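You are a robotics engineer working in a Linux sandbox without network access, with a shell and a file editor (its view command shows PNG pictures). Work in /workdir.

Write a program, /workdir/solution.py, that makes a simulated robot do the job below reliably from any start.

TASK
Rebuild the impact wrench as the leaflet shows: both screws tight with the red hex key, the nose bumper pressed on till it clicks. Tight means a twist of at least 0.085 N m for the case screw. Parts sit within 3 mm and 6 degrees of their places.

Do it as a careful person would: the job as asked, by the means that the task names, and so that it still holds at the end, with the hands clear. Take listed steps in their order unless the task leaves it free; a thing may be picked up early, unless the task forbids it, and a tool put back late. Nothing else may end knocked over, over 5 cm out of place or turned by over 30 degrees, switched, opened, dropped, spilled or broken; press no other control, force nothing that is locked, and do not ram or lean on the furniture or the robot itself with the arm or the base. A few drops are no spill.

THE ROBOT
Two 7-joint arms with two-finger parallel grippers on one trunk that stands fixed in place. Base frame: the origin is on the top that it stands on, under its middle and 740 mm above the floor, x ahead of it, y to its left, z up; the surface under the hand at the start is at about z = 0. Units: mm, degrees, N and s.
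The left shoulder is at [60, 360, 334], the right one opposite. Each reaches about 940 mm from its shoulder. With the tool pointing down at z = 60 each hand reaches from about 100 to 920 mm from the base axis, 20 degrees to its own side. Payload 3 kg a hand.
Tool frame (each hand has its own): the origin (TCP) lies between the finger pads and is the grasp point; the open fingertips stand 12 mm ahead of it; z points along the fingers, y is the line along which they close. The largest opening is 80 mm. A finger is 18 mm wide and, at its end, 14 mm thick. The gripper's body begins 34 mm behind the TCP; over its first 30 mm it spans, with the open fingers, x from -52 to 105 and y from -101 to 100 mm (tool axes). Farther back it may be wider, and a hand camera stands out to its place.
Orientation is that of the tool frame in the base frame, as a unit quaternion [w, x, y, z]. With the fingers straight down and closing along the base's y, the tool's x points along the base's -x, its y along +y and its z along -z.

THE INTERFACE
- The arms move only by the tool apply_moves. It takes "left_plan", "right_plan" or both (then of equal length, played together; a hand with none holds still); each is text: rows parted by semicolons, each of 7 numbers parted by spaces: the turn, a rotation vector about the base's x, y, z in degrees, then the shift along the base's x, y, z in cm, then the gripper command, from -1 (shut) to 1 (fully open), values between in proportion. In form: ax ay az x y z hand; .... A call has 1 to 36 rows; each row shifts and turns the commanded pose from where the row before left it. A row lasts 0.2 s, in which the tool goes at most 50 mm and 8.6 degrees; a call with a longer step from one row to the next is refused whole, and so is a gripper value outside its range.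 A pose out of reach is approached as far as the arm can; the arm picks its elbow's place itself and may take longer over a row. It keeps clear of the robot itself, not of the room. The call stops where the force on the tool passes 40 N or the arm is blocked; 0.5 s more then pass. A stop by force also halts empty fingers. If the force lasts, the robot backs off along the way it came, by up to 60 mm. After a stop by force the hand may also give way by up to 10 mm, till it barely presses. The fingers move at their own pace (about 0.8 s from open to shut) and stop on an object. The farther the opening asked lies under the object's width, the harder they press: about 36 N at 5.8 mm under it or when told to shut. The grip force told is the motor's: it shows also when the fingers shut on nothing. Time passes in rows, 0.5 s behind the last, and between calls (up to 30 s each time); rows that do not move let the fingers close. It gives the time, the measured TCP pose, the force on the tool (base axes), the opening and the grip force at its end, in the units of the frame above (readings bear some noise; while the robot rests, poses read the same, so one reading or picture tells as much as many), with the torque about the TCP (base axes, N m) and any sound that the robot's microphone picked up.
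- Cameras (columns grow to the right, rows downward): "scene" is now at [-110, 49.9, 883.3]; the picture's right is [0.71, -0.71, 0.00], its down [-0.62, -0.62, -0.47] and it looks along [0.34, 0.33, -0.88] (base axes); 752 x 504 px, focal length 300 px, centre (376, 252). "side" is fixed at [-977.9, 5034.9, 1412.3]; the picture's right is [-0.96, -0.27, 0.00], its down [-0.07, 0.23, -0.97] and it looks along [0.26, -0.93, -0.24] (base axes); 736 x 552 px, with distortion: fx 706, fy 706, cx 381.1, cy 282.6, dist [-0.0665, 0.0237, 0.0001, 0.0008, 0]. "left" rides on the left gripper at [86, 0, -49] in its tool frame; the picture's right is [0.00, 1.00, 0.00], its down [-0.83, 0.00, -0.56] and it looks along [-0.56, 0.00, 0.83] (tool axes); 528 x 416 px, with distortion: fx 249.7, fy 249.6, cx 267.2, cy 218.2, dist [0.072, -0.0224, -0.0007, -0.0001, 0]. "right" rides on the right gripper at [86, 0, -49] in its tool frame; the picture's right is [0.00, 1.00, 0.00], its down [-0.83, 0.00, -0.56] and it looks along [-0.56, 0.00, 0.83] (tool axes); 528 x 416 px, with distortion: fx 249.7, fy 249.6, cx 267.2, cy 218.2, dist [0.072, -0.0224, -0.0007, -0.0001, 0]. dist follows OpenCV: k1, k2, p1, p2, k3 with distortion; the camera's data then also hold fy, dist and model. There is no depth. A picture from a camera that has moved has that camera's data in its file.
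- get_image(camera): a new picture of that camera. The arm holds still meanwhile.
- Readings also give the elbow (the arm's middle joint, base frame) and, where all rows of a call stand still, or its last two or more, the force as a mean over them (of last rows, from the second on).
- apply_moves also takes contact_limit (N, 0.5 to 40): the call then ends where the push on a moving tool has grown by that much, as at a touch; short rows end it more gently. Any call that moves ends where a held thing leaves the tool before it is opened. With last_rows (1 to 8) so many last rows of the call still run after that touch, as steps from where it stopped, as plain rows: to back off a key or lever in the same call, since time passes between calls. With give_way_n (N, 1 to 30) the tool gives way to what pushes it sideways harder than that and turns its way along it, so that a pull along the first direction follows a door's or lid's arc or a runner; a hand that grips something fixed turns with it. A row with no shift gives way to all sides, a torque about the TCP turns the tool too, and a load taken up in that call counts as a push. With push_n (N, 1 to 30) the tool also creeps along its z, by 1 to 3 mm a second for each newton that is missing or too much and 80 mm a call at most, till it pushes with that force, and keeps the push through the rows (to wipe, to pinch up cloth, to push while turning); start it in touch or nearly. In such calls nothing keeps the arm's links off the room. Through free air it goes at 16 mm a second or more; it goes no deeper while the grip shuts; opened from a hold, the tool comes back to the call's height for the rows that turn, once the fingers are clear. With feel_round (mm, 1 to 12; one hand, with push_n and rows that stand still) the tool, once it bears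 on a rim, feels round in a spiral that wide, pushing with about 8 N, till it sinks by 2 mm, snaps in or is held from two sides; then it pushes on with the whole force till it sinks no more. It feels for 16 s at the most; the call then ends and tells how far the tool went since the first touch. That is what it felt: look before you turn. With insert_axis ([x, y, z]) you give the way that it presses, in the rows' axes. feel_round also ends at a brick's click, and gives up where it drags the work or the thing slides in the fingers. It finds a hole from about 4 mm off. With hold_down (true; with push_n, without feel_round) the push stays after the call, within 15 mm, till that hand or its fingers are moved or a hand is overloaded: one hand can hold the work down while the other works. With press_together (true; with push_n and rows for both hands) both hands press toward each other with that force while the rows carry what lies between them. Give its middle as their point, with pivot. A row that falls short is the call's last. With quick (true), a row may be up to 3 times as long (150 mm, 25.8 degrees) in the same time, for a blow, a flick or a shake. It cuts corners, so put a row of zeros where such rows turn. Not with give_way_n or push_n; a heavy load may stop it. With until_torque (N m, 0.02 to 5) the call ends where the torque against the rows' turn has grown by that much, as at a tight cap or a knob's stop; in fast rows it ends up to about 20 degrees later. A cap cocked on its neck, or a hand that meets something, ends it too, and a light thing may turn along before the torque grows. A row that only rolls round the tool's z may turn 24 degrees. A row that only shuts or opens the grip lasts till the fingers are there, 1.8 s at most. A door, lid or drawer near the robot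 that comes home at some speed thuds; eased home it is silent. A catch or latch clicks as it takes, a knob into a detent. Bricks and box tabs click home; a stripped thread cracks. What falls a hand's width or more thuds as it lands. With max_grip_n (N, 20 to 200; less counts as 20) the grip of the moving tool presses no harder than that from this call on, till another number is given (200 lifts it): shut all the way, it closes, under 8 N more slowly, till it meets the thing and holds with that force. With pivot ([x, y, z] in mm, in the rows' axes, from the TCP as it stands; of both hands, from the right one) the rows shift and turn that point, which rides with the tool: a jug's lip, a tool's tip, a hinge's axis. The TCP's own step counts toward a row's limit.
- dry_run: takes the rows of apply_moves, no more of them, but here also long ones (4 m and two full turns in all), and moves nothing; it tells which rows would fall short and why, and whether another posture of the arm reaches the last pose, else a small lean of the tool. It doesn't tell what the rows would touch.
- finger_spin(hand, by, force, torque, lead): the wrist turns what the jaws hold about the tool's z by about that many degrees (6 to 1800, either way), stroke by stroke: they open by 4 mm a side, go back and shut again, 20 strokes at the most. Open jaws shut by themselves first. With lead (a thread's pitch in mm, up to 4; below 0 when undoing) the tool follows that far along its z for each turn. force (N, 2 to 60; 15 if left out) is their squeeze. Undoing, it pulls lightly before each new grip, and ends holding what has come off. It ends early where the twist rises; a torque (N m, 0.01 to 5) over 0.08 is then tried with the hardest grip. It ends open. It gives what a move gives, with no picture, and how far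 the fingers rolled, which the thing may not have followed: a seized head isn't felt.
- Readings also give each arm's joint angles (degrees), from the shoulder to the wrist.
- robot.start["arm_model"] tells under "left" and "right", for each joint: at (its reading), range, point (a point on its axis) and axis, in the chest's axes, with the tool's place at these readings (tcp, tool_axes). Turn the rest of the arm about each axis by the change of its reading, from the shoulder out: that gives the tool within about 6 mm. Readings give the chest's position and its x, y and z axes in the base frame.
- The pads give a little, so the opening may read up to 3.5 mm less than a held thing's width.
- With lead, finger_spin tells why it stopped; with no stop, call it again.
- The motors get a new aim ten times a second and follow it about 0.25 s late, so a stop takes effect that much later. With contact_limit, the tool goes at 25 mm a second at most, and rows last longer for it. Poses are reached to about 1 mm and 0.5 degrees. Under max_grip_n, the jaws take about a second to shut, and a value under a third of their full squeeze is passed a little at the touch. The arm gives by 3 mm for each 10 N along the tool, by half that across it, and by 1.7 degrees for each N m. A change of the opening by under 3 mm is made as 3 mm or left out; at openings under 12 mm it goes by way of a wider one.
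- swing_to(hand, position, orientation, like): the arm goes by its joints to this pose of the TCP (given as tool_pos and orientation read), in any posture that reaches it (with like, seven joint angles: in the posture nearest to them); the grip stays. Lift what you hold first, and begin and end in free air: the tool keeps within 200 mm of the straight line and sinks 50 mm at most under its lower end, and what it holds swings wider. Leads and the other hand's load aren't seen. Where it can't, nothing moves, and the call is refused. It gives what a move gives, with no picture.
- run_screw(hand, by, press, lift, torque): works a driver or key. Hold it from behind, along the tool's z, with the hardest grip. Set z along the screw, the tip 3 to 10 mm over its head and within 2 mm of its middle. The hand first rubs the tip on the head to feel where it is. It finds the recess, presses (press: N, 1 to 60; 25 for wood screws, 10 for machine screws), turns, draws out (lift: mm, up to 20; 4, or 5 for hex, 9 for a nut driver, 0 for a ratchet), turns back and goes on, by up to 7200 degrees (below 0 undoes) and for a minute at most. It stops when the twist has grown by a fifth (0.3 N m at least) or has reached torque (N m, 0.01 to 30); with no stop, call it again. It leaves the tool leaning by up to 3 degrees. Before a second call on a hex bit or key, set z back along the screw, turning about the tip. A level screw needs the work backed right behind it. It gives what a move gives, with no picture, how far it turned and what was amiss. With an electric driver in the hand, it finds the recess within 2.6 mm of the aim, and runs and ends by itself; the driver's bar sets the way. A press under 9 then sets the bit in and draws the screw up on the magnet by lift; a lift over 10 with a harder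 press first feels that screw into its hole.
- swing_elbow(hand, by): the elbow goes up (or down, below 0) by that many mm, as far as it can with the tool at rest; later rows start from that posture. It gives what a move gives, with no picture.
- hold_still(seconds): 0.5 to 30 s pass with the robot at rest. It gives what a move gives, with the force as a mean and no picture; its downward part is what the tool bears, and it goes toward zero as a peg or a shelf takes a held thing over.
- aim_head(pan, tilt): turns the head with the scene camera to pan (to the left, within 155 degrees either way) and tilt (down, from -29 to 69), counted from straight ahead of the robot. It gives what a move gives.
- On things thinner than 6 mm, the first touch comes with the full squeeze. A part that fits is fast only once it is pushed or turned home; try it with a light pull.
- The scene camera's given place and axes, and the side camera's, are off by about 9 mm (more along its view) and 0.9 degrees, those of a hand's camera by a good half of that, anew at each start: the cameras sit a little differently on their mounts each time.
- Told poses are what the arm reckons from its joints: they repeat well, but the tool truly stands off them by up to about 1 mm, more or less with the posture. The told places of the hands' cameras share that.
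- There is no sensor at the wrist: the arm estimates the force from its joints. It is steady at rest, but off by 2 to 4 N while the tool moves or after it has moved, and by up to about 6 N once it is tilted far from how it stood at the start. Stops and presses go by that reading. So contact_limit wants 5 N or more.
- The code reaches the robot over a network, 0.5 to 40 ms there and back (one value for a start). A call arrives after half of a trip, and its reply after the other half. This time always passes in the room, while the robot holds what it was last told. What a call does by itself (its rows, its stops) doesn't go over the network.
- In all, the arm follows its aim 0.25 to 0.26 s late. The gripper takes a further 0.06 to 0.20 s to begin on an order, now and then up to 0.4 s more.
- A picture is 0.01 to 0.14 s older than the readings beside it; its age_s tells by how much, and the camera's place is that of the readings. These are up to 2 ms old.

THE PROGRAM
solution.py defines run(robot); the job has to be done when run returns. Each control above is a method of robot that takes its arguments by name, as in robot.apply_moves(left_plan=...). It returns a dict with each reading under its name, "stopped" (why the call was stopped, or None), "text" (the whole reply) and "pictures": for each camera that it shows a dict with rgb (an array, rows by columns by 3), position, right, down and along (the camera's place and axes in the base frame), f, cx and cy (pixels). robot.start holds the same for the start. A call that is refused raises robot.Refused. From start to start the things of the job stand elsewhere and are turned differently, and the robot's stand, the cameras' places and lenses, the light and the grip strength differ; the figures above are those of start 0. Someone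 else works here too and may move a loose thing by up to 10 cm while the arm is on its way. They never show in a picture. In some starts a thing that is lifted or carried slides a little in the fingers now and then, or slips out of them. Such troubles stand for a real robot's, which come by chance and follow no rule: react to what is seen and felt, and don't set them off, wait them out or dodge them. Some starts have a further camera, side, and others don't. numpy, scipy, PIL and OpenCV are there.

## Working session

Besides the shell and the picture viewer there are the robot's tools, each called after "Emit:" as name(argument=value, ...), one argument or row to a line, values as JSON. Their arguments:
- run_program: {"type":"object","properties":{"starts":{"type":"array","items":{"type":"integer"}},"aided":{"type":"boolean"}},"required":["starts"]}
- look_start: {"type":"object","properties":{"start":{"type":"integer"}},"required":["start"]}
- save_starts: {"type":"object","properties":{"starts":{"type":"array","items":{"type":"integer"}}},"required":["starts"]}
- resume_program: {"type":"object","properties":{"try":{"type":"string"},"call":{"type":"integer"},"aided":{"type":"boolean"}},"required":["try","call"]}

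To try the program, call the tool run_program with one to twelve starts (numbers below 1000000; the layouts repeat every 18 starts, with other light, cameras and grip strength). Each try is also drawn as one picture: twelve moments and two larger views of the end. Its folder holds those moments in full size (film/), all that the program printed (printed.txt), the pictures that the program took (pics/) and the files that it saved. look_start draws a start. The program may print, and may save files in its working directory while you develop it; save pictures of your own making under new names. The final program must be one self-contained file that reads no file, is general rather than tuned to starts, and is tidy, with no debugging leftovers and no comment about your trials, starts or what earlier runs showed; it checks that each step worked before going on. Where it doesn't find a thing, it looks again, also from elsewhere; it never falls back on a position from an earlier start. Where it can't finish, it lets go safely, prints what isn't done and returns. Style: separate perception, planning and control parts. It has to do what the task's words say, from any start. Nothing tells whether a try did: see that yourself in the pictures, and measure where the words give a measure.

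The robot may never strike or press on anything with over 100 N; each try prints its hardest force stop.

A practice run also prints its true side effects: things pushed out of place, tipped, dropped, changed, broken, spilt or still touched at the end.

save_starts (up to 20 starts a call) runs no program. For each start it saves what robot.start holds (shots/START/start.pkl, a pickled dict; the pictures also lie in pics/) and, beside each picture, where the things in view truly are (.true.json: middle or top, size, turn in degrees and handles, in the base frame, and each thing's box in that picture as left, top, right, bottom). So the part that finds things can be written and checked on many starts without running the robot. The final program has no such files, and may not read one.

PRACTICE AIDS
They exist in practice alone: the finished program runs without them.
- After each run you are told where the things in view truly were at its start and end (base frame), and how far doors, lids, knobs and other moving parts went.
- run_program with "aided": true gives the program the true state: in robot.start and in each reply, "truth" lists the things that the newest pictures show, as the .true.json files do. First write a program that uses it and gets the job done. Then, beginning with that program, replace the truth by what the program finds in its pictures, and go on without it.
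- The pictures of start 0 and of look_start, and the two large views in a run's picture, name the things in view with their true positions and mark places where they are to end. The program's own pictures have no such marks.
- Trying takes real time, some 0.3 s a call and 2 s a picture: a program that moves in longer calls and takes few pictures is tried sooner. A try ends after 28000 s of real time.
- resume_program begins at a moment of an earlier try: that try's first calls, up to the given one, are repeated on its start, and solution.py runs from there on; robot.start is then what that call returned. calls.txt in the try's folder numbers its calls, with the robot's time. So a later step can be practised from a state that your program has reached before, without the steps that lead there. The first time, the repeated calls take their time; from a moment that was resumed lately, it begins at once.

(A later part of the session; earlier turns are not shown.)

```bash
cd /workdir && sed -n 420,790p src/d_plan.py
```

```text
            aim = np.clip(self.random.normal(start + self.random.uniform() * (end - start), 8 + attempt / 6), low, high)
            for tree in trees if attempt % 2 else trees[::-1]:
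                branch = min(tree, key=lambda branch: length(branch[-1] - aim))
                steps = steps_through([branch[-1], aim], 2)
                count = np.argmin(np.r_[clear(steps), False])
                if count < min(8, len(steps)):
                    break
                aim = steps[-1 if count == len(steps) else count - 3]
                tree.append(branch + [aim])
            if length(trees[0][-1][-1] - trees[1][-1][-1]) < 0.01:
                return trees[0][-1][1:] + trees[1][-1][-2::-1]
        return None


OTHER = {"left": "right", "right": "left"}
LEANS = (8, 14, 20, 27, 35, -8, -16, -24, -34, -45)


def grip_pose(thing, turn, lean, slide):
    """A pose of the tool in which it holds a thing.

    The fingers lean away from the camera by lean, and the thing lies slide off their middle, away from the camera.
    On a low thing, leaning fingers bear only near their lowest corner, so it lies no farther from that than will do.
    """
    cos, sin, _ = heading(lean)
    floor = max(thing.kind.floor, 0.7 - thing.pose[2, 3])
    band = min(thing.kind.height - floor, 18)
    rise = FINGERTIP * cos + 9 * abs(sin)
    back = (rise - band / 2) * sin / cos + slide
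    if lean:
        farthest = max(4.5, (band - 5) * cos / abs(sin)) + FINGERTIP * abs(sin) - 9 * cos
        back = np.sign(lean) * min(np.sign(lean) * back, farthest)
    point = (thing.kind.hold, 0, floor + rise) - back * heading(turn)
    return thing.pose @ pointing_down(point, turn) @ pose(turn=(0, -lean, 0))


def settled(thing, tool):
    """The pose of the tool in a thing's frame once the shut fingers have centred it, and lined it up if it is long."""
    grip = inverse(thing.pose) @ tool
    if thing.kind.turns:
        grip = standing((0, 0, 0), -wrapped(yaw_of(grip), 180)) @ grip
    return grip @ pose((0, inverse(grip)[1, 3], 0))


def backed_off(tool, by):
    return tool @ pose((0, 0, -by))


def load_of(kind, grip):
    """Small spheres, in the tool frame, round the lower rims of a held thing."""
    corners = [solid.corners() for solid in kind.shape.solids]
    rims = [each[:len(each) // 2:1 + len(each) // 18] for each in corners]
    return [(*point, 3) for point in moved(inverse(grip), np.concatenate(rims))]


@dataclass
class Reach:
    """How an arm gets to a pose: it swings to joints, where the tool is at hover, while the other arm is parked."""
    side: str
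    tool: np.ndarray
    hover: np.ndarray
    joints: np.ndarray
    park: np.ndarray
    cost: float
    partner: "Reach" = None     # how the other arm then comes to meet it


class Planner:
    """Chooses the hand, the grip and the posture for taking and for placing things."""

    def __init__(self, hands, bench):
        self.hands, self.bench = hands, bench

    def hand_cost(self, tools, gap, room, least):
        """A cost for how near the hand comes to anything, or None if it comes nearer than least."""
        points = np.array([moved(tool, hand_points(gap)) for tool in tools])
        near = room.distance(points).min()
        if near < least or points[..., 2].min() < 0.5 or ArmPlanner.PEDESTALS.distance(points).min() < 11:
            return None
        return 2.5 * max(0, 20 - near) + 80 * max(0, 0.3 - near)

    def way(self, hand, joints):
        """The postures through which an arm gets to a posture, if possible high above all loose things."""
        other = self.hands[OTHER[hand.side]]
        load = load_of(hand.load.kind, hand.load.grip) if hand.load else ()
        room, body = self.bench.room(), other.planner.body(other.joints)
        way = (hand.planner.way(hand.joints, joints, [Bench.COVER, room], body, load)
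               or hand.planner.way(hand.joints, joints, [room], body, load))
        if way is None:
            raise Trouble(f"the {hand.side} arm has no free way")
        return way

    def level_way(self, hand, way):
        """Poses of the tool along a way, turned so that the held thing stays upright, or None if that won't do."""
        grip = hand.load.grip
        places = [hand.kinematics.tool(joints) @ inverse(grip) for joints in steps_through([hand.joints, *way], 15)]
        tilts = [tilt_of(place) for place in places]
        if max(tilts) > 75 or max(tilts[0], tilts[-1]) > 15:
            return None
        yaws = [np.degrees(np.arctan2(place[1, 0] - place[0, 1], place[0, 0] + place[1, 1])) for place in places]
        tools = [standing(place[:3, 3], yaw) @ grip for place, yaw in zip(places[1:], yaws[1:])]
        return None if self.hand_cost(tools, hand.gap, self.bench.room(), 8) is None else tools

    def reach(self, side, tool, hovers, room, after=()):
        """The best way for one arm to a pose, and on to those after it, from the first hover that serves, or None."""
        hand, idle = self.hands[side], self.hands[OTHER[side]]
        parks = sorted(ArmPlanner.PARKS, key=lambda park: np.abs(park - idle.joints).max())
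        near_idle = length(tool[:2, 3] - idle.kinematics.shoulder[:2]) < 300
        best = None
        for lower, hover in enumerate(hovers):
            for other, park in enumerate(parks if near_idle else parks[:1]):
                extra = 8 * lower + 4 * bool(other) + 10 * (np.abs(park - idle.joints).max() > 40)
                if best and best.cost < extra + 5:
                    continue
                found = hand.planner.posture_for([hover, tool, *after], room, idle.planner.body(park), hand.joints)
                if found and (best is None or found[0] + extra < best.cost):
                    best = Reach(side, tool, hover, found[1], park, found[0] + extra)
            if best:
                break
        return best

    @staticmethod
    def cheapest(options, solve, failed=(), best=None):
        """Solve (cost, side, tool) options, cheap ones first, passing over those like the ones that failed."""
        for cost, side, tool in sorted(options, key=lambda option: option[0]):
            if best and best.cost < cost + 8:
                break
            if any(side == bad.side and apart(tool, bad.tool) < 8 and length(turn_between(tool, bad.tool)) < 9
                   for bad in failed):
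                continue
            found = solve(side, tool)
            if found:
                found.cost += cost
                best = found if best is None or found.cost < best.cost else best
        return best

    def grips(self, thing, room, lean):
        """The (cost, side, tool) options in which a hand fits round a thing."""
        kind, options = thing.kind, []
        styles = [(tilt, max(kind.slide, 3 * (tilt > 0))) for tilt in LEANS] if lean else [(0, kind.slide), (0, 4)]
        for tilt, slide in dict.fromkeys(styles):
            for turn in kind.turns or range(0, 360, 10 if lean else 15):
                tool = grip_pose(thing, turn, tilt, slide)
                cost = self.hand_cost([tool, backed_off(tool, 35)], kind.opening, room, 3)
                if cost is not None:
                    cost += abs(tilt) + 20 * (lean or slide != kind.slide) + abs(wrapped(turn, 180)) * bool(kind.turns)
                    options += [(cost + self.bias(side, tool), side, tool) for side in self.hands]
        return options

    def taking(self, thing, seat=None, failed=(), without=()):
        """How to take a thing so that it can be got to its seat, if it has one, or None."""
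        room = self.bench.room(thing, *without)

        def solve(side, tool):
            hovers = [backed_off(tool, by) for by in thing.kind.hovers]
            found = self.reach(side, tool, hovers, room, after=[raised(tool, thing.kind.sunk + 20)])
            if found and seat:
                grip = settled(thing, tool)
                if thing.kind.fallen:
                    then = (self.righting if thing.kind.handy else self.meeting)(side, thing.kind, grip)
                else:
                    then = self.placing(side, thing, grip, seat, first=True)
                if then is None:
                    return None
                found.cost += then.cost / 2
            return found

        best = self.cheapest(self.grips(thing, room, False), solve, failed)
        may_lean = thing.kind is not WASHER and (thing.kind.fallen or not (seat and seat.straight))
        if may_lean and (best is None or best.cost > 70):
            best = self.cheapest(self.grips(thing, room, True), solve, failed, best)
        return best

    def blocker(self, thing, failed):
        """A loose neighbour that can be taken, and without which the thing can be taken too, or None."""
        neighbours = [other for other in self.bench.loose() if other is not thing and not other.kind.level]
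        for other in sorted(neighbours, key=lambda other: apart(other.pose, thing.pose)):
            if apart(other.pose, thing.pose) < 200 and self.taking(thing, None, failed, [other]) and self.taking(other):
                return other
        return None

    def shoves(self, thing):
        """The shifts along the bench that give a thing more room and do not jam it, the best first."""
        room = Room([*self.bench.room(thing).columns, *ArmPlanner.PEDESTALS.columns])
        corners, foot = moved(thing.pose, thing.kind.shape.corners), thing.pose[:3, 3]

        def crowding(shift):
            return 0.15 * length((foot + shift)[:2] - BENCH.mean(0)) - room.distance(foot + shift, 130)

        def jams(shift):
            swept = corners + np.linspace(0, shift, 12)[:, None]
            return room.distance(swept).min() < room.distance(corners, 3).min() - 3

        shifts = [by * heading(yaw_of(thing.pose) + bearing) for by in (60, 120) for bearing in range(0, 360, 30)]
        return sorted((shift for shift in shifts if crowding(shift) < crowding(0) and not jams(shift)), key=crowding)

    def shoving(self, thing, shift):
        """How to get the shut fingers behind a thing to push it by a shift, or None."""
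        room, others, way, options = self.bench.room(), self.bench.room(thing), shift / length(shift), []
        line = thing.pose[:3, 3] + (0, 0, max(1.5, thing.kind.height - 35)) - np.arange(120)[:, None] * way
        behind = line[np.argmax(Room(thing.kind.shape.columns(thing.pose)).distance(line) > 26)]
        for yaw, lean in product(range(0, 360, 30), (0, 20, 40, -20, -40)):
            tips = pointing_down(behind + (0, 0, 9 * abs(heading(lean)[1])), yaw) @ pose(turn=(0, -lean, 0))
            tool = backed_off(tips, FINGERTIP)
            start = self.hand_cost([backed_off(tool, by) for by in (0, 35, 70)], 0, room, 3)
            stroke = [shifted(tool, by) for by in np.linspace(0, shift, 8)]
            slide = None if start is None else self.hand_cost(stroke, 0, others, 3)
            if slide is not None:
                options += [(slide + abs(lean) / 2 + self.bias(side, tool), side, tool) for side in self.hands]

        def solve(side, tool):
            return self.reach(side, tool, [backed_off(tool, by) for by in (120, 80)], room, [shifted(tool, shift)])

        return self.cheapest(options, solve)

    def free_places(self, side, thing):
        """Seats on the bare bench with room all round, the handiest first."""
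        x, y = np.meshgrid(np.arange(200, 501, 30), np.arange(-450, 551, 30))
        spots = np.c_[x.ravel(), y.ravel(), np.ones(x.size)]
        space = np.minimum(self.bench.room(thing).distance(spots, 200), ArmPlanner.PEDESTALS.distance(spots, 200) - 30)
        costs = [self.bias(side, pose(spot)) + 0.01 * length(spot[:2] - self.bench.plate[:2, 3]) + max(0, 130 - gap)
                 for spot, gap in zip(spots, space)]
        return [Seat(pose((*spots[index, :2], 0)), 6, 100) for index in np.argsort(costs)[:6]]

    def home_seat(self, thing):
        """The place from which a held thing was taken. What stands in the rack may have leant off its hole."""
        period, rack = 360 * bool(thing.kind.period), self.bench.fixtures[RACK]
        for hole in (KEY_HOLE, *SCREW_HOLES) if thing.kind in (KEY, SCREW) else ():
            seat = replace(KEY_HOME, pose=standing(hole, yaw_of(thing.pose) - yaw_of(rack)), period=period)
            if apart(rack @ seat.pose, thing.pose) < 15:
                return self.bench.resolve(seat)
        return Seat(thing.pose, thing.kind.sunk, 75, period)

    def spare_seat(self, hand, then):
        """The best place on the bench or in the rack from which a load can be taken again for a seat, or None."""
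        thing, costs = hand.load.thing, []
        holes = [seat for seat in map(self.bench.resolve, SPARE_HOLES) if not self.bench.height_at(seat.pose, 10)]
        for seat in holes if thing.kind in (KEY, SCREW) else self.free_places(hand.side, thing):
            down = self.placing(hand.side, thing, hand.load.grip, seat, first=True)
            up = down and self.taking(Thing(thing.kind, seat.pose), then)
            if up:
                costs.append((down.cost + up.cost, seat))
                if down.cost + up.cost < 35:
                    break
        return min(costs, key=lambda entry: entry[0], default=(0, None))[1]

    def looking(self, side, point, distance, slant=0.0, bearings=range(0, 360, 30)):
        """How to have a hand's camera look at a point from a distance, slant off the vertical, or None."""
        room, options = self.bench.room(), []
        for bearing in bearings:
            camera = pointing_down(point, bearing) @ pose(turn=(0, -slant, 0)) @ pose((0, 0, -distance), (0, 0, 90))
            tool = camera @ inverse(MOUNT)
            sight = np.linspace(point, camera[:3, 3], 20)[2:]
            past_mast = (length(sight[:, None] - ArmPlanner.MAST[:, :3]) - ArmPlanner.MAST[:, 3]).min() > 15
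            if past_mast and room.distance(moved(tool, hand_points(80))).min() > 35:
                options.append((0, side, tool))

        def solve(_, tool):
            found = self.reach(side, tool, [tool], room)
            if found and self.hands[side].planner.clearance(found.joints, room, self.idle_body(found)) > 25:
                return found
            return None

        return self.cheapest(options, solve)

    def hovering(self, sides, where, sink=0):
        """How to hold one of these hands pointing down at a place from which it can sink that far, or None."""
        room = self.bench.room()
        options = [(0, side, where @ pointing_down((0, 0, 0), yaw)) for side in sides for yaw in range(0, 360, 90)]
        return self.cheapest(options, lambda side, tool: self.reach(side, tool, [tool], room, [raised(tool, -sink)]))

    def meeting(self, side, kind, grip):
        """How a hand offers a fallen part to the other, which takes it by its top, or None."""
        part, giver, taker, room = kind.part, self.hands[side], self.hands[OTHER[side]], self.bench.room()
        held = inverse(kind.shape.rest) @ grip
        grips = [grip_pose(Thing(part, np.eye(4)), turn, 0, part.slide) for turn in part.turns or range(0, 360, 15)]
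        gaps = [min(hand_distance(moved(inverse(held) @ each, hand_points(part.opening)), kind.opening),
                    hand_distance(moved(inverse(each) @ held, hand_points(kind.opening)), part.opening))
                for each in grips]
        if max(gaps) < 2:
            return None
        bearing, offers = 90 if side == "left" else -90, []
        for x, tilt, roll in product((380, 480), (20, 45, 70, 90), range(0, 360, 45)):
            tool = pointing_down((x, 0, 300), bearing) @ pose(turn=(0, -tilt, 0)) @ pose(turn=(0, 0, roll))
            offer = tool @ inverse(grips[np.argmax(gaps)]) @ held
            if offer[2, 2] > 0.2 or offer[1, 2] * bearing > 0:
                continue
            give, hover = self.reach(side, offer, [offer], room, [backed_off(offer, 90)]), backed_off(tool, 110)
            if give is None:
                continue
            take = taker.planner.posture_for([hover, tool], room, giver.planner.body(give.joints, False), give.park)
            if take:
                partner = Reach(taker.side, tool, hover, take[1], give.joints, take[0])
                offers.append(replace(give, cost=give.cost + partner.cost, partner=partner))
        return min(offers, key=lambda offer: offer.cost, default=None)

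    def righting(self, side, kind, grip):
        """How a hand stands a fallen part on a free place, so near to upright that it settles there, or None."""
        held, room = inverse(kind.shape.rest) @ grip, self.bench.room()
        for tilt in range(0, 21, 4) if held[2, 2] < 0.1 else ():
            attitude = pose(turn=(0, tilt, 0))
            foot = moved(attitude, kind.part.shape.corners)[:, 2].min()
            lowest = min(foot, moved(attitude @ held, hand_points(kind.opening))[:, 2].min())
            if foot - lowest < 4:
                tools = [seat.pose @ standing((0, 0, 1.5 - lowest), yaw) @ attitude @ held
                         for seat in self.free_places(side, None)[::2] for yaw in range(0, 360, 45)]
                options = [(tilt, side, tool) for tool in tools
                           if self.hand_cost([tool], kind.opening, room, 12) is not None]
                return self.cheapest(options, lambda _, tool: self.reach(side, tool, [raised(tool, 120)], room))
        return None

    def idle_body(self, reach):
        return self.hands[OTHER[reach.side]].planner.body(reach.park)

    def bias(self, side, tool):
        """A small cost for poses that are not at a handy distance from the shoulder."""
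        distance = length(tool[:2, 3] - self.hands[side].kinematics.shoulder[:2])
        return 0.1 * max(0, 330 - distance, distance - 650)

    def can_place(self, hand, seat):
        return self.placing(hand.side, hand.load.thing, hand.load.grip, seat, first=True) is not None

    def placing(self, side, thing, grip, seat, failed=(), first=False):
        """How to bring a held thing to its seat, or None."""
        if side == seat.cramped or seat.straight and (tilt_of(grip) < 174 or grip[2, 3] > thing.kind.height):
            return None
        room = self.bench.room(thing)
        yaws = np.arange(0, 360, seat.period) if seat.period else np.arange(0, 360, 30) - yaw_of(grip)
        options = []
        for yaw in yaws:
            tool = seat.pose @ standing((0, 0, 0), yaw) @ grip
            cost = self.hand_cost([tool], thing.kind.release, room, 0.3 if first else -2)
            if cost is not None:
                options.append((cost, side, tool))

        def solve(_, tool):
            return self.reach(side, tool, [raised(tool, by) for by in seat.hovers], room)

        if first:
            for cost, _, tool in sorted(options, key=lambda option: option[0]):
                found = solve(side, tool)
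                if found:
                    found.cost += cost
                    return found
            return None
        return self.cheapest(options, solve, failed)


# The parts in the leaflet's order, each with its seat.
ASSEMBLY = [
    *((GEAR, Seat(standing(PIN_RADIUS * heading(bearing)), 12, 12)) for bearing in PIN_BEARINGS),
    (SPINDLE, Seat(standing((0, 0, 0)), 12, 12)),
    (SEAT, Seat(standing((0, 0, 16.7)), 51, 51)),
    (SPRING, Seat(standing((0, 0, 20)), 48, 48)),
    (HAMMER, Seat(standing((0, 0, 41), 90), 27, 27, 180)),
    (ANVIL, Seat(standing((0, 0, 20)), 8, 8, 180, base=HAMMER.shape)),
    (WASHER, Seat(standing((0, 0, 11)), 39, 39, base=ANVIL.shape, drop=3.5)),
    (CASE, Seat(standing((0, 0, 0), 90), 110, 110, 180, over=ANVIL.shape)),
    *((SCREW, Seat(standing((x, 0, 5.5)), 54, 105, base=CASE.shape, drop=6.5, ends=PLATE_HOLES))
      for x in (HOLE_RADIUS, -HOLE_RADIUS)),
]
SCREW_HEADS = [Seat(standing((x, 0, 71)), 1, 39, base=CASE.shape, straight=True) for x in (HOLE_RADIUS, -HOLE_RADIUS)]
KEY_HOME = Seat(standing(KEY_HOLE), KEY.sunk, 75, 360, base=RACK)
SPARE_HOLES = [replace(KEY_HOME, pose=standing(hole, yaw)) for hole in SCREW_HOLES for yaw in range(0, 360, 30)]
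ANVIL_PLACE = standing((0, 0, 61), 90)
NOSE = Seat(standing((0, 0, 79)), 12, 31, base=CASE.shape)
```

```bash
cd /workdir && cat dev/ed.py dev/trace.py dev/mk.sh dev/lg.sh dev/res.py dev/pre.py dev/x_cut.py; sed -n 1,60p dev/t60.py
```

```text
V='/workdir/src/c_vision.py'; Y='/workdir/src/c_eyes.py'; W='/workdir/src/f_work.py'; C='/workdir/src/e_ctrl.py'; P='/workdir/src/d_plan.py'; B='/workdir/src/b_parts.py'; S='/workdir/src/b_shapes.py'; A='/workdir/src/a_head.py'; T='/workdir/dev/trace.py'
def sub(f,a,b,n=1):
    s=open(f).read(); assert s.count(a)>=1,(f,a); open(f,'w').write(s.replace(a,b) if n==0 else s.replace(a,b,n))
def span(f,a,z,b):
    """replace from a up to (not including) z; z None = to the end"""
    s=open(f).read(); i=s.index(a); j=len(s) if z is None else s.index(z,i+1); open(f,'w').write(s[:i]+b+s[j:])

# ---- development only: logging
import pickle,time,functools
np.set_printoptions(precision=1,suppress=True,linewidth=170)
LOG=open('log.txt','w'); STATE=dict(n=0,tag='',depth=0,t=0)
def log(*a): print('%6.1f'%STATE['t'],'  '*STATE['depth'],*a,file=LOG,flush=True)
def brief(x):
    if isinstance(x,np.ndarray) and x.shape==(4,4): return '<%.1f %.1f %.1f y%.1f t%.1f>'%(*x[:3,3],yaw_of(x),min(tilt_of(x),180-tilt_of(x)))
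    if isinstance(x,Thing): return x.kind.name.split()[-1]+brief(x.pose)
    if isinstance(x,Kind): return x.name
    if isinstance(x,Hand): return x.side
    if isinstance(x,Reach): return 'Reach(%s %s hover%.0f c%.0f q%s)'%(x.side,brief(x.tool),length(x.hover[:3,3]-x.tool[:3,3]),x.cost,x.joints.round())
    if isinstance(x,Seat): return 'seat'+brief(x.pose)
    if isinstance(x,Shape): return 'shape'
    if isinstance(x,dict): return 'reply'
    if isinstance(x,(list,tuple)): return '['+' '.join(map(brief,x))+']'
    if isinstance(x,float): return '%.2f'%x
    return str(x)[:90]
def traced(cls,*names):
    for name in names:
        def wrap(f,name=name):
            def g(self,*a,**k):
                log('>',name,*map(brief,a)); STATE['depth']+=1; old=STATE['tag']; STATE['tag']=name+''.join('_'+x.kind.name.split()[-1] for x in [(y.load and y.load.thing) if isinstance(y,Hand) else y for y in a] if isinstance(x,Thing))[:12]
                try: r=f(self,*a,**k)
                except Exception as e: log('!!',name,repr(e)); raise
                finally: STATE['depth']-=1; STATE['tag']=old
                if r is not None: log('<',name,brief(r))
                return r
            return g
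        if hasattr(cls,name): setattr(cls,name,wrap(getattr(cls,name)))
_call=Link.call
def call(self,name,**k):
    STATE['n']+=1
    try: r=_call(self,name,**k)
    except Exception as e: log('#%d'%STATE['n'],name,'REFUSED',str(e)[:300]); raise
    R=self.readings; STATE['t']=R['time']
    side=k.get('hand') or ('left' if 'left_plan' in k else 'right' if 'right_plan' in k else None)
    if name=='get_image':
        d={a:b for a,b in R.items() if a not in('pictures',)}; d['pic']=r['pictures'][k['camera']]; d['cam']=k['camera']; d.update(STATE.get('extra',lambda:{})())
        pickle.dump(d,open('%04d_%s.pkl'%(STATE['n'],STATE['tag']),'wb'))
    elif name=='dry_run':
        if 'short' in r['text']: log('#%d dry'%STATE['n'],r['text'][:260].replace('\n',' | '))
    elif side:
        rest=[l for l in r['text'].split('\n') if not l.startswith(('chest','head','left_','right_','time','left m','right m','left j','right j'))]
        w,x,y,z=R[side+'_orientation']; T=pose(R[side+'_tool_pos'],Rotation.from_quat([x,y,z,w]).as_rotvec(degrees=True))
        log('#%d'%STATE['n'],name[:5],side[0],brief(T),'F',np.array(R[side+'_contact_force']),'gap',R[side+'_finger_gap'],{a:b for a,b in k.items() if a not in('hand','left_plan','right_plan','position','orientation','like','insert_axis')} or '',
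            'dq%.0f'%np.abs(np.array(k['like'])-R[side+'_joint angles']).max() if 'like' in k else '',' | '.join(rest).replace('the force on the tool changed by as much as was asked','TOUCH').split('; the commanded pose')[0][:500])
    return r
Link.call=call
traced(Mover,'take','shove','grasp','make_room','set_down','bring','insert','let_go','draw_out','put','lay_down','pass_over','take_fallen','stand_up')
traced(Worker,'fit','tighten','return_key','survey','calibrate','search','press_bumper','true_anvil')
traced(Eyes,'find','aim','seated','drive')
KINDS={k.name:k for k in COUNTS}
def truth_of(kind,where):
    T=[t for t in STATE['link'].readings.get('truth',[]) if t['name']==kind.name]
    if not T: return ''
    c=moved(where,(0,0,kind.height/2)); t=min(T,key=lambda t:length(c-t['centre']))
    return 'err%s yaw%.0f tilt%.0f'%(c-t['centre'],wrapped(yaw_of(where)-t['yaw'],180)*bool(kind.period),t['tilt'])
def wrapf(name,after):
    f=globals()[name]
    def g(*a,**k):
        r=f(*a,**k); after(r,*a,**k); return r
    globals()[name]=g
def wrapm(cls,name,after):
    f=getattr(cls,name)
    def g(*a,**k):
        r=f(*a,**k); after(r,*a,**k); return r
    setattr(cls,name,g)
NAMES={k.shape:k for k in COUNTS}
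def _m(r,view,shape,guess,*a,**k):
    if not STATE.get('quiet'): log('measure',NAMES[shape].name if shape in NAMES else 'fixture','m%.2f'%r[1],np.roll(way_between(guess,r[0]),3),truth_of(NAMES[shape],r[0]) if shape in NAMES else brief(r[0]))
wrapf('measure',_m)
wrapm(Eyes,'correct_grip',lambda f,e,view,hand:log('grip m%.2f'%f.match,f.values,truth_of(hand.load.kind,view.tool@inverse(hand.load.grip))))
wrapm(Eyes,'refind_grip',lambda f,e,views,hand:log('REGRIP m%.2f'%f.match,f.values,truth_of(hand.load.kind,views[-1].tool@inverse(hand.load.grip))))
wrapm(Eyes,'true_camera',lambda r,e,views:log('camera',r,views[0].source.offset,brief(e.bench.plate)))
_stock=Eyes.take_stock
def stock(self,*a):
    old=list(self.bench.things); STATE['quiet']=True; r=_stock(self,*a); STATE['quiet']=False
    for t in old:
        if t not in self.bench.things: log('STOCK -',brief(t))
    for t in self.bench.things:
        if t not in old: log('STOCK +',brief(t),truth_of(t.kind,t.pose) if old else '')
    if r: log('LEADS',brief(r))
    return r
Eyes.take_stock=stock
_init=Worker.__init__
def init(w,robot):
    _init(w,robot); STATE['link']=w.link; STATE['w']=w
    STATE['extra']=lambda:dict(things=[(t.kind.name,t.pose.copy(),t.fitted) for t in w.bench.things],held={s:(h.load.kind.name,h.load.grip.copy(),copy(h.load.thing.pose)) for s,h in w.hands.items() if h.load},
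        fixtures={n:w.bench.fixtures[globals()[n]] for n in ('JIG','RACK','LEAFLET','STAND') if globals()[n] in w.bench.fixtures},cams={s:(c.offset.copy(),c.wood) for s,c in w.eyes.cameras.items()})
Worker.__init__=init
for _c in (Trouble,Gone):
    def _i(self,*a,_o=_c.__init__): _o(self,*a); type(self) is Refusal or print('t%.0f #%d'%(STATE['t'],STATE['n']),type(self).__name__,self)
    _c.__init__=_i

def true_thing(kind,where):
    T=[t for t in STATE['link'].readings.get('truth',[]) if t['name']==kind.name]
    c=moved(where,(0,0,kind.height/2))
    return min(T,key=lambda t:length(c-t['centre'])) if T else None
def _lined(target,w,hand,seat,*_):
    kind=hand.load.kind; t=true_thing(kind,hand.held_pose); v=STATE.get('view'); y0=STATE.get('y0')
    if t and seat.landmark and seat.base is not RACK and y0 is not None:
        err=moved(v.tool@inverse(hand.load.grip),(0,0,kind.height/2))-t['centre']; goal=target@inverse(hand.load.grip)
        spots=[np.array((285,y0,0))+d for d in ([PIN_RADIUS*heading(a) for a in PIN_BEARINGS] if kind is GEAR else [(0,41,0),(0,-41,0)] if kind in(SCREW,KEY) else [(0,0,0)])]
        miss=min(((goal[:3,3]-err-s)[:2] for s in spots),key=length); R=target[:2,:2]
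        log('MISS',kind.name.split()[-1],hand.side[0],'%.2f'%length(miss),'tool %.2f %.2f'%tuple(R.T@miss),'grip %.2f %.2f'%tuple(R.T@-err[:2]),'tilt %.1f'%t['tilt'])
wrapm(Mover,'line_up',_lined)
def _looked(v,e,hand):
    STATE['view']=v
    for t in STATE['link'].readings.get('truth',[]):
        if t['name']=='thrust washer' and 'y0' not in STATE: STATE['y0']=round((t['centre'][1]+125)/50)*50
wrapm(Eyes,'look',_looked)

wrapm(Planner,'level_way',lambda r,p,hand,way:log('LEVEL',r and len(r),len(way),'dq%.0f'%np.abs(way[-1]-hand.joints).max()))
wrapm(Planner,'way',lambda r,p,hand,joints:hand.load and log('WAY',len(r),(joints-hand.joints).round()))
#!/bin/bash
# mk.sh [extra...] : traced build
cd /workdir; cat src/a_head.py src/b_shapes.py src/b_parts.py src/c_vision.py src/c_eyes.py src/d_plan.py src/e_ctrl.py src/f_work.py dev/trace.py $(for e in "$@"; do echo dev/$e.py; done) > solution.py; python3 -c "import ast;ast.parse(open('solution.py').read())"
#!/bin/bash
# lg.sh run t0 t1 [width]
grep -v -e '> park' -e swing -e '> aim' -e '< aim' -e '> find' -e '< find' -e '< take' -e '< grasp' -e '> bring' -e '< bring' -e '> insert' -e '< insert' -e 'let_go' -e '> seated' -e '< seated' -e '> take' -e '!! take' -e '!! fit' /workdir/runs/$1*/log.txt | awk -v a=${2:-0} -v b=${3:-99999} '$1>=a && $1<=b' | sed -e "s/'contact_limit'/cl/; s/  */ /g; s/'push_n'/push/; s/'feel_round'/feel/; s/the [a-z]* tool went since the first touch/went/; s/stopped in row [0-9]* ([a-z]* hand)//; s/apply //; s/measure /M /; s/\.0\b//g; s/\. / /g; s/stops so far: [0-9]*, the hardest at [0-9]* N//; s/{'by.*15}//; s/^ //; s/^\([0-9]*\)\.[0-9]/\1/; s/-0\([] >]\)/0\1/g; s/\[ /[/g; s/: TOUCH/T/" | cut -c1-${4:-170}
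# res.py pkl first_step [last_step]: writes dev/x_res.py, a run() that starts from the logged state
import sys,glob,pickle,base64
d=pickle.load(open(glob.glob('/workdir/runs/'+sys.argv[1]+'*.pkl')[0],'rb'))
s=base64.b64encode(pickle.dumps({k:d[k] for k in('things','held','fixtures','cams')})).decode()
open('/workdir/dev/x_res.py','w').write('''
import base64
_D=pickle.loads(base64.b64decode(%r))
def _restore(w):
    for s,(o,wood) in _D['cams'].items(): w.eyes.cameras[s].offset=o; w.eyes.cameras[s].wood=wood
    w.bench.fixtures={globals()[n]:p for n,p in _D['fixtures'].items()}
    w.bench.things=[Thing(KINDS[n],p,f) for n,p,f in _D['things']]
    for s,(n,g,p) in _D['held'].items(): w.hands[s].load=Load(Thing(KINDS[n],p),inverse(g)); w.hands[s].opening=0
    w.bench.carried={t.kind for t in w.bench.fitted()}|set(w.bench.missing()); STATE['y0']=round(w.bench.plate[1,3]/50)*50
_steps=Worker.steps
Worker.steps=lambda w:(_restore(w),_steps(w)[%s:%s])[1]
'''%(s,sys.argv[2],sys.argv[3] if len(sys.argv)>3 else ''))
for f in ('src/a_head.py','src/b_shapes.py','src/b_parts.py','src/c_vision.py','src/c_eyes.py','src/d_plan.py','dev/vis.py'): exec(open('/workdir/'+f).read())
KINDS={k.name:k for k in COUNTS}
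def tpose(t): return standing((*t['centre'][:2],t['foot_top_z'][0]),t['yaw'] if KINDS[t['name']].period else 0)
def truths(V):
    T={}
    for v in V:
        for t in v.d.get('truth',[]):
            if not any(length(np.subtract(t['centre'],o['centre']))<5 for o in T.setdefault(t['name'],[])): T[t['name']].append(t)
    return T
exec(open('/workdir/dev/vis2.py').read())
KINDS.update({k.name:k for k in FALLEN[::-1]})

class _Cut(BaseException): pass
_c2=Link.call
def _call2(self,name,**k):
    if STATE['t']>1500: raise _Cut()
    return _c2(self,name,**k)
Link.call=_call2
_run=run
def run(robot):
    try: _run(robot)
    except _Cut: print('cut')
exec(open('/workdir/dev/pre.py').read())
def rel(f):
    v,E,H=scene(f); B=E.bench
    case=[t for t in B.things if t.kind is CASE][0]
    scr=[(H.load.kind.shape, v.tool@inverse(H.load.grip))] if H.load else []
    others=[(t.kind.shape,t.pose) for t in B.fitted() if t is not case]
    seen,m=measure(v,CASE.shape,case.pose,scr+others,5,range(-6,7,2),0.7)
    jig,mj=measure(v,JIG,B.plate,scr+[(t.kind.shape,t.pose) for t in B.fitted()],3,(-1,0,1),0.7)
    a=inverse(B.plate)@seen; b=inverse(jig)@seen
    return '%s %s yaw%4.0f h%3.0f m%.2f plate %5.1f %5.1f y%5.1f | jig m%.2f %5.1f %5.1f y%5.1f'%(f.split('/')[-2][4:]+'/'+f.split('/')[-1][:14],H.side[0],yaw_of(v.tool),v.tool[2,3],m,*a[:2,3],wrapped(yaw_of(a)-90,180),mj,*b[:2,3],wrapped(yaw_of(b)-90,180))
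for r in sorted(glob.glob('runs/05[45]_*')):
    for f in sorted(glob.glob(r+'/*press_bumper*.pkl'))[:1]+sorted(glob.glob(r+'/*_drive.pkl'))[:1]: print(rel(f))
for f in ['144/0417','144/0453','144/0455','144/0465','141/0365','141/0415','141/0417','141/0575']:
    print(rel(glob.glob('runs/055_start'+f+'*')[0]))
```

```bash
cd /workdir && grep -n "fit case screw" runs/055_start144/log.txt | head; grep -n "fit case screw" runs/055_start141/log.txt | head; python3 dev/t60.py 2>&1 | tail -45
```

```text
669: 584.4  > fit case screw seat<41.0 0.0 5.5 y-0.0 t0.0>
716: 618.2  > fit case screw seat<-41.0 0.0 5.5 y-0.0 t0.0>
831: 789.5  > fit case screw seat<-41.0 0.0 5.5 y-0.0 t0.0>
874: 867.9  > fit case screw seat<-41.0 0.0 5.5 y-0.0 t0.0>
917: 930.1  > fit case screw seat<-41.0 0.0 5.5 y-0.0 t0.0>
964:1018.6  > fit case screw seat<-41.0 0.0 5.5 y-0.0 t0.0>
1008:1100.9  > fit case screw seat<-41.0 0.0 5.5 y-0.0 t0.0>
1018:1100.9  > fit case screw seat<-41.0 0.0 5.5 y-0.0 t0.0>
543: 411.8  > fit case screw seat<41.0 0.0 5.5 y-0.0 t0.0>
590: 441.3  > fit case screw seat<-41.0 0.0 5.5 y-0.0 t0.0>
start130/0584_press_bum l yaw -90 h209 m0.56 plate  -0.4  -0.3 y  1.0 | jig m0.71  -0.6  -1.1 y  1.3
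start130/0592_drive.pkl l yaw -89 h202 m0.72 plate  -0.3  -0.1 y -0.6 | jig m0.73  -0.6  -1.0 y -0.4
start131/0752_press_bum l yaw -90 h209 m0.56 plate   0.1  -0.0 y  0.5 | jig m0.73  -0.3  -1.2 y  0.9
start131/0761_drive.pkl l yaw-180 h202 m0.75 plate  -0.0   0.1 y -0.2 | jig m0.71  -2.5   0.2 y -0.2
start132/0692_press_bum l yaw-179 h210 m0.58 plate  -0.3  -0.7 y -0.6 | jig m0.65  -2.5  -1.1 y -0.4
start132/0701_drive.pkl l yaw-180 h201 m0.73 plate  -0.3  -0.6 y -0.5 | jig m0.70  -2.7  -0.9 y -0.4
start133/0814_press_bum l yaw-180 h209 m0.59 plate   0.8  -0.1 y  0.4 | jig m0.71  -1.8   0.0 y  0.7
start133/0822_drive.pkl l yaw-179 h201 m0.71 plate   0.6  -0.0 y  0.3 | jig m0.71  -1.8  -0.1 y  0.7
start134/0664_press_bum l yaw-179 h210 m0.64 plate   0.4  -0.3 y -0.5 | jig m0.63  -2.3  -1.1 y -0.6
start134/0672_drive.pkl l yaw-180 h202 m0.74 plate   0.4  -0.2 y -0.6 | jig m0.64  -2.3  -1.2 y -0.6
start136/0818_press_bum r yaw  90 h209 m0.54 plate  -0.4   1.2 y -2.2 | jig m0.61   0.2   1.5 y -2.8
start136/0825_drive.pkl r yaw  90 h201 m0.65 plate  -0.4   0.7 y -1.4 | jig m0.62   0.2   1.6 y -2.0
start138/0661_press_bum r yaw  90 h209 m0.62 plate   1.0  -0.2 y  0.5 | jig m0.71  -0.4   1.1 y  0.6
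start138/0669_drive.pkl r yaw  90 h201 m0.77 plate   0.7  -0.3 y  0.5 | jig m0.69  -0.4   1.2 y  0.5
start140/0602_press_bum r yaw  -0 h209 m0.60 plate   0.4   0.7 y -1.6 | jig m0.71   0.8   0.2 y -1.1
start140/0610_drive.pkl r yaw   0 h200 m0.69 plate   0.3   0.8 y -1.7 | jig m0.75   0.7   0.2 y -1.5
start142/0755_press_bum l yaw -90 h209 m0.55 plate   0.4  -1.0 y  0.6 | jig m0.72  -0.2  -2.4 y  0.4
start142/0764_drive.pkl l yaw-180 h202 m0.74 plate   0.6  -1.0 y -0.2 | jig m0.67  -2.3  -1.0 y -0.0
start143/0929_press_bum l yaw-180 h209 m0.62 plate   0.5   0.3 y -0.2 | jig m0.72  -2.0  -0.1 y  0.0
start143/0937_drive.pkl l yaw 180 h201 m0.73 plate   0.4   0.5 y -0.2 | jig m0.70  -2.2  -0.1 y  0.1
start145/0690_press_bum l yaw -90 h209 m0.56 plate   0.2  -0.5 y -0.9 | jig m0.71  -0.3  -1.7 y -1.0
start145/0699_drive.pkl l yaw-180 h201 m0.73 plate   0.3  -0.3 y -0.3 | jig m0.65  -2.1  -0.8 y  0.1
start146/0929_press_bum l yaw 180 h210 m0.58 plate  -0.4   0.2 y  0.6 | jig m0.66  -3.0   0.1 y  0.6
start146/0938_drive.pkl l yaw-180 h202 m0.68 plate  -0.3   0.3 y  0.6 | jig m0.66  -3.1   0.1 y  0.6
start147/0741_press_bum l yaw-179 h210 m0.64 plate   0.8   0.2 y  0.3 | jig m0.74  -1.6   0.3 y  0.6
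start147/0749_drive.pkl l yaw-179 h202 m0.74 plate   0.6   0.4 y  0.1 | jig m0.77  -1.6   0.2 y  0.4
start155/0933_press_bum r yaw  90 h208 m0.52 plate   0.3  -0.2 y -0.6 | jig m0.64   0.0   0.9 y -0.3
start155/0941_drive.pkl r yaw  90 h201 m0.72 plate   0.4  -0.2 y -0.3 | jig m0.66   0.0   0.9 y -0.2
start144/0417_seated.pk l yaw  90 h218 m0.68 plate   3.5  -0.2 y -4.0 | jig m0.67   2.7   0.6 y -4.2
start144/0453_aim_screw l yaw  90 h278 m0.63 plate   3.0  -0.5 y -4.1 | jig m0.66   2.9   0.0 y -3.8
start144/0455_aim_screw l yaw  86 h211 m0.62 plate   2.7  -0.4 y -4.1 | jig m0.67   2.9   0.2 y -4.0
start144/0465_seated.pk l yaw  90 h218 m0.59 plate   2.8  -0.8 y -3.2 | jig m0.61   2.9  -0.4 y -3.1
start141/0365_seated.pk l yaw  91 h217 m0.59 plate   0.6  -0.7 y -0.2 | jig m0.66   0.5  -0.5 y -0.3
start141/0415_aim_key.p l yaw 120 h312 m0.56 plate  -1.8  -0.5 y -4.1 | jig m0.76  -2.8   0.0 y -3.5
start141/0417_aim_key.p l yaw 116 h256 m0.53 plate  -1.8  -0.3 y -4.0 | jig m0.73  -2.5   0.3 y -3.6
start141/0575_aim_key.p l yaw 150 h309 m0.66 plate  -1.1  -0.2 y -3.2 | jig m0.61  -2.7   1.3 y -3.3
```

```bash
cd /workdir && cat src/c_vision.py
```

```text
# =============================================================================
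# Perception
# =============================================================================

MOUNT = pose((86, 0, -49.3), (0, -34.23, 0)) @ pose(turn=(0, 0, 90))
BENCH = np.array([(0, -560), (760, 680)])


def nudged(where, values):
    """A pose shifted by the first three values, and turned about its origin by the other three."""
    matrix = pose(where[:3, 3] + values[:3], values[3:6])
    matrix[:3, :3] = matrix[:3, :3] @ where[:3, :3]
    return matrix


class Camera:
    """What has been learnt of a hand's camera: how it sits off its mount, and how it shows the bench's wood."""

    def __init__(self):
        self.offset = np.zeros(6)
        self.wood = None


class View:
    """One picture of a hand's camera, with its lens and the pose of the hand."""

    def __init__(self, picture, source, gap):
        self.source, self.gap = source, gap
        axes = np.array([picture["right"], picture["down"], picture["along"]], float).T
        self.told = pose(picture["position"], Rotation.from_matrix(axes).as_rotvec(degrees=True))
        self.tool = self.told @ inverse(MOUNT)
        self.screens = [(fingers_shape(gap), self.tool)]
        self.focal = np.array([picture["f"], picture.get("fy", picture["f"])], float)
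        self.centre = np.array([picture["cx"], picture["cy"]], float)
        self.dist = np.array(picture.get("dist", np.zeros(5)), float)
        self.rgb = np.asarray(picture["rgb"], np.float32)
        self.size = np.array(self.rgb.shape[1::-1])
        slopes = [ndimage.gaussian_filter(self.rgb, (0.8, 0.8, 0), order=order) for order in ((0, 1, 0), (1, 0, 0))]
        self.slopes = np.concatenate(slopes, 2)
        self.painted = {}

    @property
    def camera(self):
        return self.camera_at(self.source.offset)

    def camera_at(self, offset):
        return self.told @ pose(offset[:3], offset[3:6])

    @cached_property
    def colours(self):
        """Each pixel's redness, yellowness and lightness against the wood of the bench."""
        logs = np.log(cv2.GaussianBlur(self.rgb, (0, 0), 0.7) + 4)
        colours = np.dstack([logs[..., 0] - logs[..., 1], logs[..., 1] - logs[..., 2], logs[..., 1]])
        if self.source.wood is None:
            pixels = self.project(lattice(range(150, 500, 10), range(-450, 550, 10), [0]))
            self.source.wood = np.median(sample(colours, pixels[self.inside(pixels)]), 0)
        colours = colours - self.source.wood
        wooden = length(colours[..., :2]) < 0.05
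        return colours - (0, 0, np.median(colours[wooden, 2]) if wooden.mean() > 0.03 else 0)

    @cached_property
    def clear(self):
        """One for the pixels that show something other than the fingers."""
        mask = np.ones(self.rgb.shape[:2], np.uint8)
        for shape, where in self.screens:
            for solid in shape.solids:
                hull = cv2.convexHull(self.project(moved(where, solid.corners())).astype(np.int32))
                cv2.fillConvexPoly(mask, hull, 0)
        return cv2.erode(mask, np.ones((7, 7)), borderValue=0)

    def cells(self, points):
        """The rows and columns at which points show, or the nearest on the picture's border."""
        return tuple(np.moveaxis(np.clip(self.project(points) + 0.5, 0, self.size - 1).astype(int), -1, 0)[::-1])

    def shows(self, points):
        return self.clear[self.cells(points)] > 0

    def likeness(self, paint, points):
        """How like a paint the picture is where points show, and whether they do show."""
        if paint not in self.painted:
            self.painted[paint] = (paint.likeness(self.colours) * self.clear).astype(np.float32)
        cells = self.cells(points)
        return self.painted[paint][cells], self.clear[cells]

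    def pixels(self, points):
        """Where points, given in the camera's frame, show in the picture."""
        depth = np.maximum(points[..., 2], 1.0)
        x, y = points[..., 0] / depth, points[..., 1] / depth
        k1, k2, p1, p2, k3 = self.dist
        r2 = np.minimum(x * x + y * y, 2.5)
        swell = 1 + r2 * (k1 + r2 * (k2 + r2 * k3))
        bent = [x * swell + 2 * p1 * x * y + p2 * (r2 + 2 * x * x), y * swell + p1 * (r2 + 2 * y * y) + 2 * p2 * x * y]
        return np.stack(bent, -1) * self.focal + self.centre

    def project(self, points):
        return self.pixels(moved(inverse(self.camera), points))

    def inside(self, pixels, margin=4):
        return np.all((pixels >= margin) & (pixels < self.size - margin), -1)

    def trusted(self, old, new):
        """A pose as this view has measured it, but at its old distance if the view is too flat to tell that."""
        ray = new[:3, 3] - self.camera[:3, 3]
        level = ray * (1, 1, 0) / length(ray[:2])
        doubt = np.clip((np.degrees(np.arctan2(length(ray[:2]), -ray[2])) - 52) / 12, 0, 1)
        return shifted(new, doubt * ((old - new)[:3, 3] @ level) * level)

    def contrast(self, pixels, normals):
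        """How fast the colour changes across edges at these pixels."""
        slopes = sample(self.slopes, pixels)
        return length(slopes[..., :3] * normals[..., :1] + slopes[..., 3:] * normals[..., 1:])


def steady(views):
    """The last of a camera's views, with only the edges that stay put: those of the fingers and of what they hold."""
    view = copy(views[-1])
    view.slopes = np.median([each.slopes for each in views], 0)
    return view


def sample(image, pixels):
    """The picture's values at pixels that need not be whole."""
    x = np.clip(pixels[..., 0], 0, image.shape[1] - 1.001)
    y = np.clip(pixels[..., 1], 0, image.shape[0] - 1.001)
    i, j = y.astype(int), x.astype(int)
    u, v = (x - j).astype(np.float32), (y - i).astype(np.float32)
    if image.ndim == 3:
        u, v = u[..., None], v[..., None]
    upper, lower = (image[row, j] * (1 - u) + image[row, j + 1] * u for row in (i, i + 1))
    return upper * (1 - v) + lower * v


@dataclass
class Sighting:
    """A shape in a view. place(values) is its pose in the camera's frame; screens may hide it."""
    view: View
    shape: Shape
    place: object
    screens: list = field(default_factory=list)

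    def edges(self, values):
        """The visible edge points in the shape's frame, with their pixels and normals."""
        place = self.place(values)
        points, tangents = self.shape.edges(inverse(place)[:3, 3])
        ahead = moved(place, points)
        pixels = self.view.pixels(ahead)
        run = self.view.pixels(moved(place, points + 0.1 * tangents)) - pixels
        keep = self.view.inside(pixels) & (ahead[:, 2] > 20)
        keep &= length(run) > 0.03 * self.view.focal[0] / np.maximum(ahead[:, 2], 20)
        for screen, where in self.screens:
            into = inverse(where) @ self.view.camera
            keep &= ~screen.hides(moved(into, ahead), into[:3, 3])
        normals = run[keep, ::-1] * (1, -1) / length(run[keep])[:, None]
        return points[keep], pixels[keep], normals


def nearest_edges(view, pixels, normals, reach):
    """For each pixel, how far along its normal the picture has an edge, and a weight for that edge."""
    steps = np.arange(-reach - 1, reach + 1.01, 0.5)
    across = pixels[:, None] + steps[:, None] * normals[:, None]
    aside = normals[:, None, ::-1] * (0.7, -0.7)
    strength = (view.contrast(across + aside, normals[:, None]) + view.contrast(across - aside, normals[:, None])) / 2
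    left, middle, right = strength[:, :-2], strength[:, 1:-1], strength[:, 2:]
    merit = np.where((middle >= left) & (middle > right), middle, 0) * np.exp(-(steps[1:-1] / reach) ** 2)
    rows, best = np.arange(len(pixels)), merit.argmax(1)
    a, b, c = left[rows, best], middle[rows, best], right[rows, best]
    offsets = steps[1:-1][best] + 0.25 * (a - c) / np.minimum(a - 2 * b + c, -1e-6)
    found = merit[rows, best] > 0
    return np.where(found, offsets, 0), found * b * b / (b * b + 25)


@dataclass
class Fit:
    values: np.ndarray
    match: float
    count: int

    @property
    def support(self):
        """How many more of the edge points lie on edges than would by chance."""
        return (self.match - 0.2) * self.count


def fit_edges(sightings, start, sigmas, prior=None, reaches=(3, 2, 1.5, 1.5)):
    """Adjust the values till the shapes' edges lie on the pictures' edges, within sigmas of the prior."""
    values = np.array(start, float)
    prior = values.copy() if prior is None else np.array(prior, float)
    stiffness = np.diag(1 / np.square(np.array(sigmas, float)))
    for reach in reaches:
        rows, offsets, weights = [], [], []
        for sighting in sightings:
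            points, pixels, normals = sighting.edges(values)
            beside = [sighting.view.pixels(moved(sighting.place(values + 0.01 * unit), points))
                      for unit in np.eye(len(values))]
            rows.append((((np.array(beside) - pixels) * normals).sum(-1) / 0.01).T)
            offset, weight = nearest_edges(sighting.view, pixels, normals, reach)
            offsets.append(offset)
            weights.append(weight)
        rows, offsets, weights = np.concatenate(rows), np.concatenate(offsets), np.concatenate(weights)
        step = np.zeros(len(values))
        for _ in range(4):
            trust = weights / (1 + ((offsets - rows @ step) / (0.35 * reach)) ** 2) / 2.0
            normal = rows.T @ (rows * trust[:, None]) + stiffness
            step = np.linalg.solve(normal, rows.T @ (trust * offsets) + stiffness @ (prior - values))
        values += step
    agree = weights * np.exp(-((offsets - rows @ step) / 1.0) ** 2)
    return Fit(values, float(agree.mean()) if len(agree) else 0.0, len(agree))


def best_overlay(sighting, starts, shifts, liking=1.0):
    """Of all the starting values, each with all the shifts, the one that puts the edges on the most contrast."""
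    view, best, most = sighting.view, np.array(starts[0], float), 0
    for values in np.array(starts, float):
        points, _, normals = (column[::2] for column in sighting.edges(values))
        place = sighting.place(values)
        axes = np.array([sighting.place(values + unit)[:3, 3] - place[:3, 3] for unit in np.eye(6)[:3]])
        pixels = view.pixels(moved(place, points) + (shifts @ axes)[:, None])
        contrast = np.minimum(view.contrast(pixels, normals), 12) * view.inside(pixels, 0)
        merits = liking * contrast.sum(1) / (len(points) + 10)
        if merits.max() > most:
            best, most = np.r_[values[:3] + shifts[merits.argmax()], values[3:]], merits.max()
    return best


def paint_share(views, paint, points):
    """How like a paint the pictures are, on the whole, at each set of points. Also how much of each set shows."""
    total = shown = 0
    for view in views:
        likeness, shows = view.likeness(paint, points)
        total, shown = total + likeness, shown + shows
    seen = shown > 0
    return (total / np.maximum(shown, 1)).sum(-1) / np.maximum(seen.sum(-1), 1), seen.mean(-1)


def colour_match(views, shape, spots, yaw):
    """How well the pictures' colours agree with a shape that stands at each of the spots, from 0 to 1."""
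    match, turn = 0, standing((0, 0, 0), yaw)
    for patch in shape.patches:
        inside, seen = paint_share(views, patch.paint, spots[:, None] + moved(turn, patch.inside))
        outside, _ = paint_share(views, patch.paint, spots[:, None] + moved(turn, patch.outside))
        match += (inside - outside) * np.minimum(1, 1.5 * seen) / len(shape.patches)
    return match


def likely_poses(views, shape, level, count, area=BENCH):
    """The upright poses on a level at which the pictures' colours are most like a shape's."""
    spots = lattice(*(np.arange(low, high, shape.step) for low, high in area.T), [level])
    first = shape.patches[0]
    spots = spots[paint_share(views, first.paint, spots[:, None] + first.inside[:1])[0] > 0.25]
    if not len(spots):
        return []
    matches = np.array([colour_match(views, shape, spots, yaw) for yaw in shape.yaws])
    yaws, matches = np.array(shape.yaws)[matches.argmax(0)], matches.max(0)
    poses = []
    while len(poses) < count and matches.max() > 0.2:
        best = matches.argmax()
        poses.append(standing(spots[best], yaws[best]))
        matches[length(spots - spots[best]) < max(15, 0.8 * shape.reach)] = 0
    return poses


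def square(half, step):
    """Level shifts that cover a square."""
    ticks = np.arange(-half, half + 0.01, step)
    return lattice(ticks, ticks, [0])


def measure(view, shape, guess, screens, span, turns=(0,), rise=0.01, tilt=0.01, by_colour=False):
    """The pose near a guess at which a shape fits a picture best, and how well its edges match there.

    It is looked for within span sideways, at each of the turns; rise and tilt tell how far else it may be off.
    Turns that go all round are tried a sector at a time.
    """
    def liking(shifts, turn):
        colours = by_colour and colour_match([view], shape, guess[:3, 3] + shifts, yaw_of(guess) + turn)
        return 0.3 + np.maximum(0, colours)

    shifts, spin, fits = square(span, max(0.8, span / 10)), 5 if len(shape.turns) > 1 else 0.01, []
    sectors = [list(some) for _, some in groupby(turns, lambda turn: np.ptp(turns) > 180 and round(turn / 45))]
    screens = view.screens + screens
    for look, some in product(shape.looks, sectors):
        sighting = Sighting(view, look, lambda values: inverse(view.camera) @ nudged(guess, values), screens)
        start = best_overlay(sighting, [(0, 0, 0, 0, 0, turn) for turn in some], shifts, liking(shifts, np.mean(some)))
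        fits.append(fit_edges([sighting], start, (span, span, rise, tilt, tilt, spin), np.r_[np.zeros(5), start[5]]))
    fit = max(fits, key=lambda fit: fit.support * liking(fit.values[None, :3], fit.values[5]))
    return nudged(guess, fit.values), fit.match * min(1, fit.count / 25)


def judge(views, shape, guess, screens, span, turns):
    """The pose near a guess at which a shape stands, and how sure that is by edges and colours, from 0 to 1."""
    top = moved(guess, shape.patches[0].inside)
    showing = sorted(views, key=lambda view: length(view.camera[:3, 3] - top[0]) + 500 * (1 - view.shows(top).mean()))
    fits = [measure(view, shape, guess, screens, span, turns, by_colour=True) for view in showing[:2] if shape.curves]
    where, match = max(fits, key=lambda fit: fit[1], default=(guess, 0.6))
    return where, match * colour_match(views, shape, where[None, :3, 3], yaw_of(where))[0]
```

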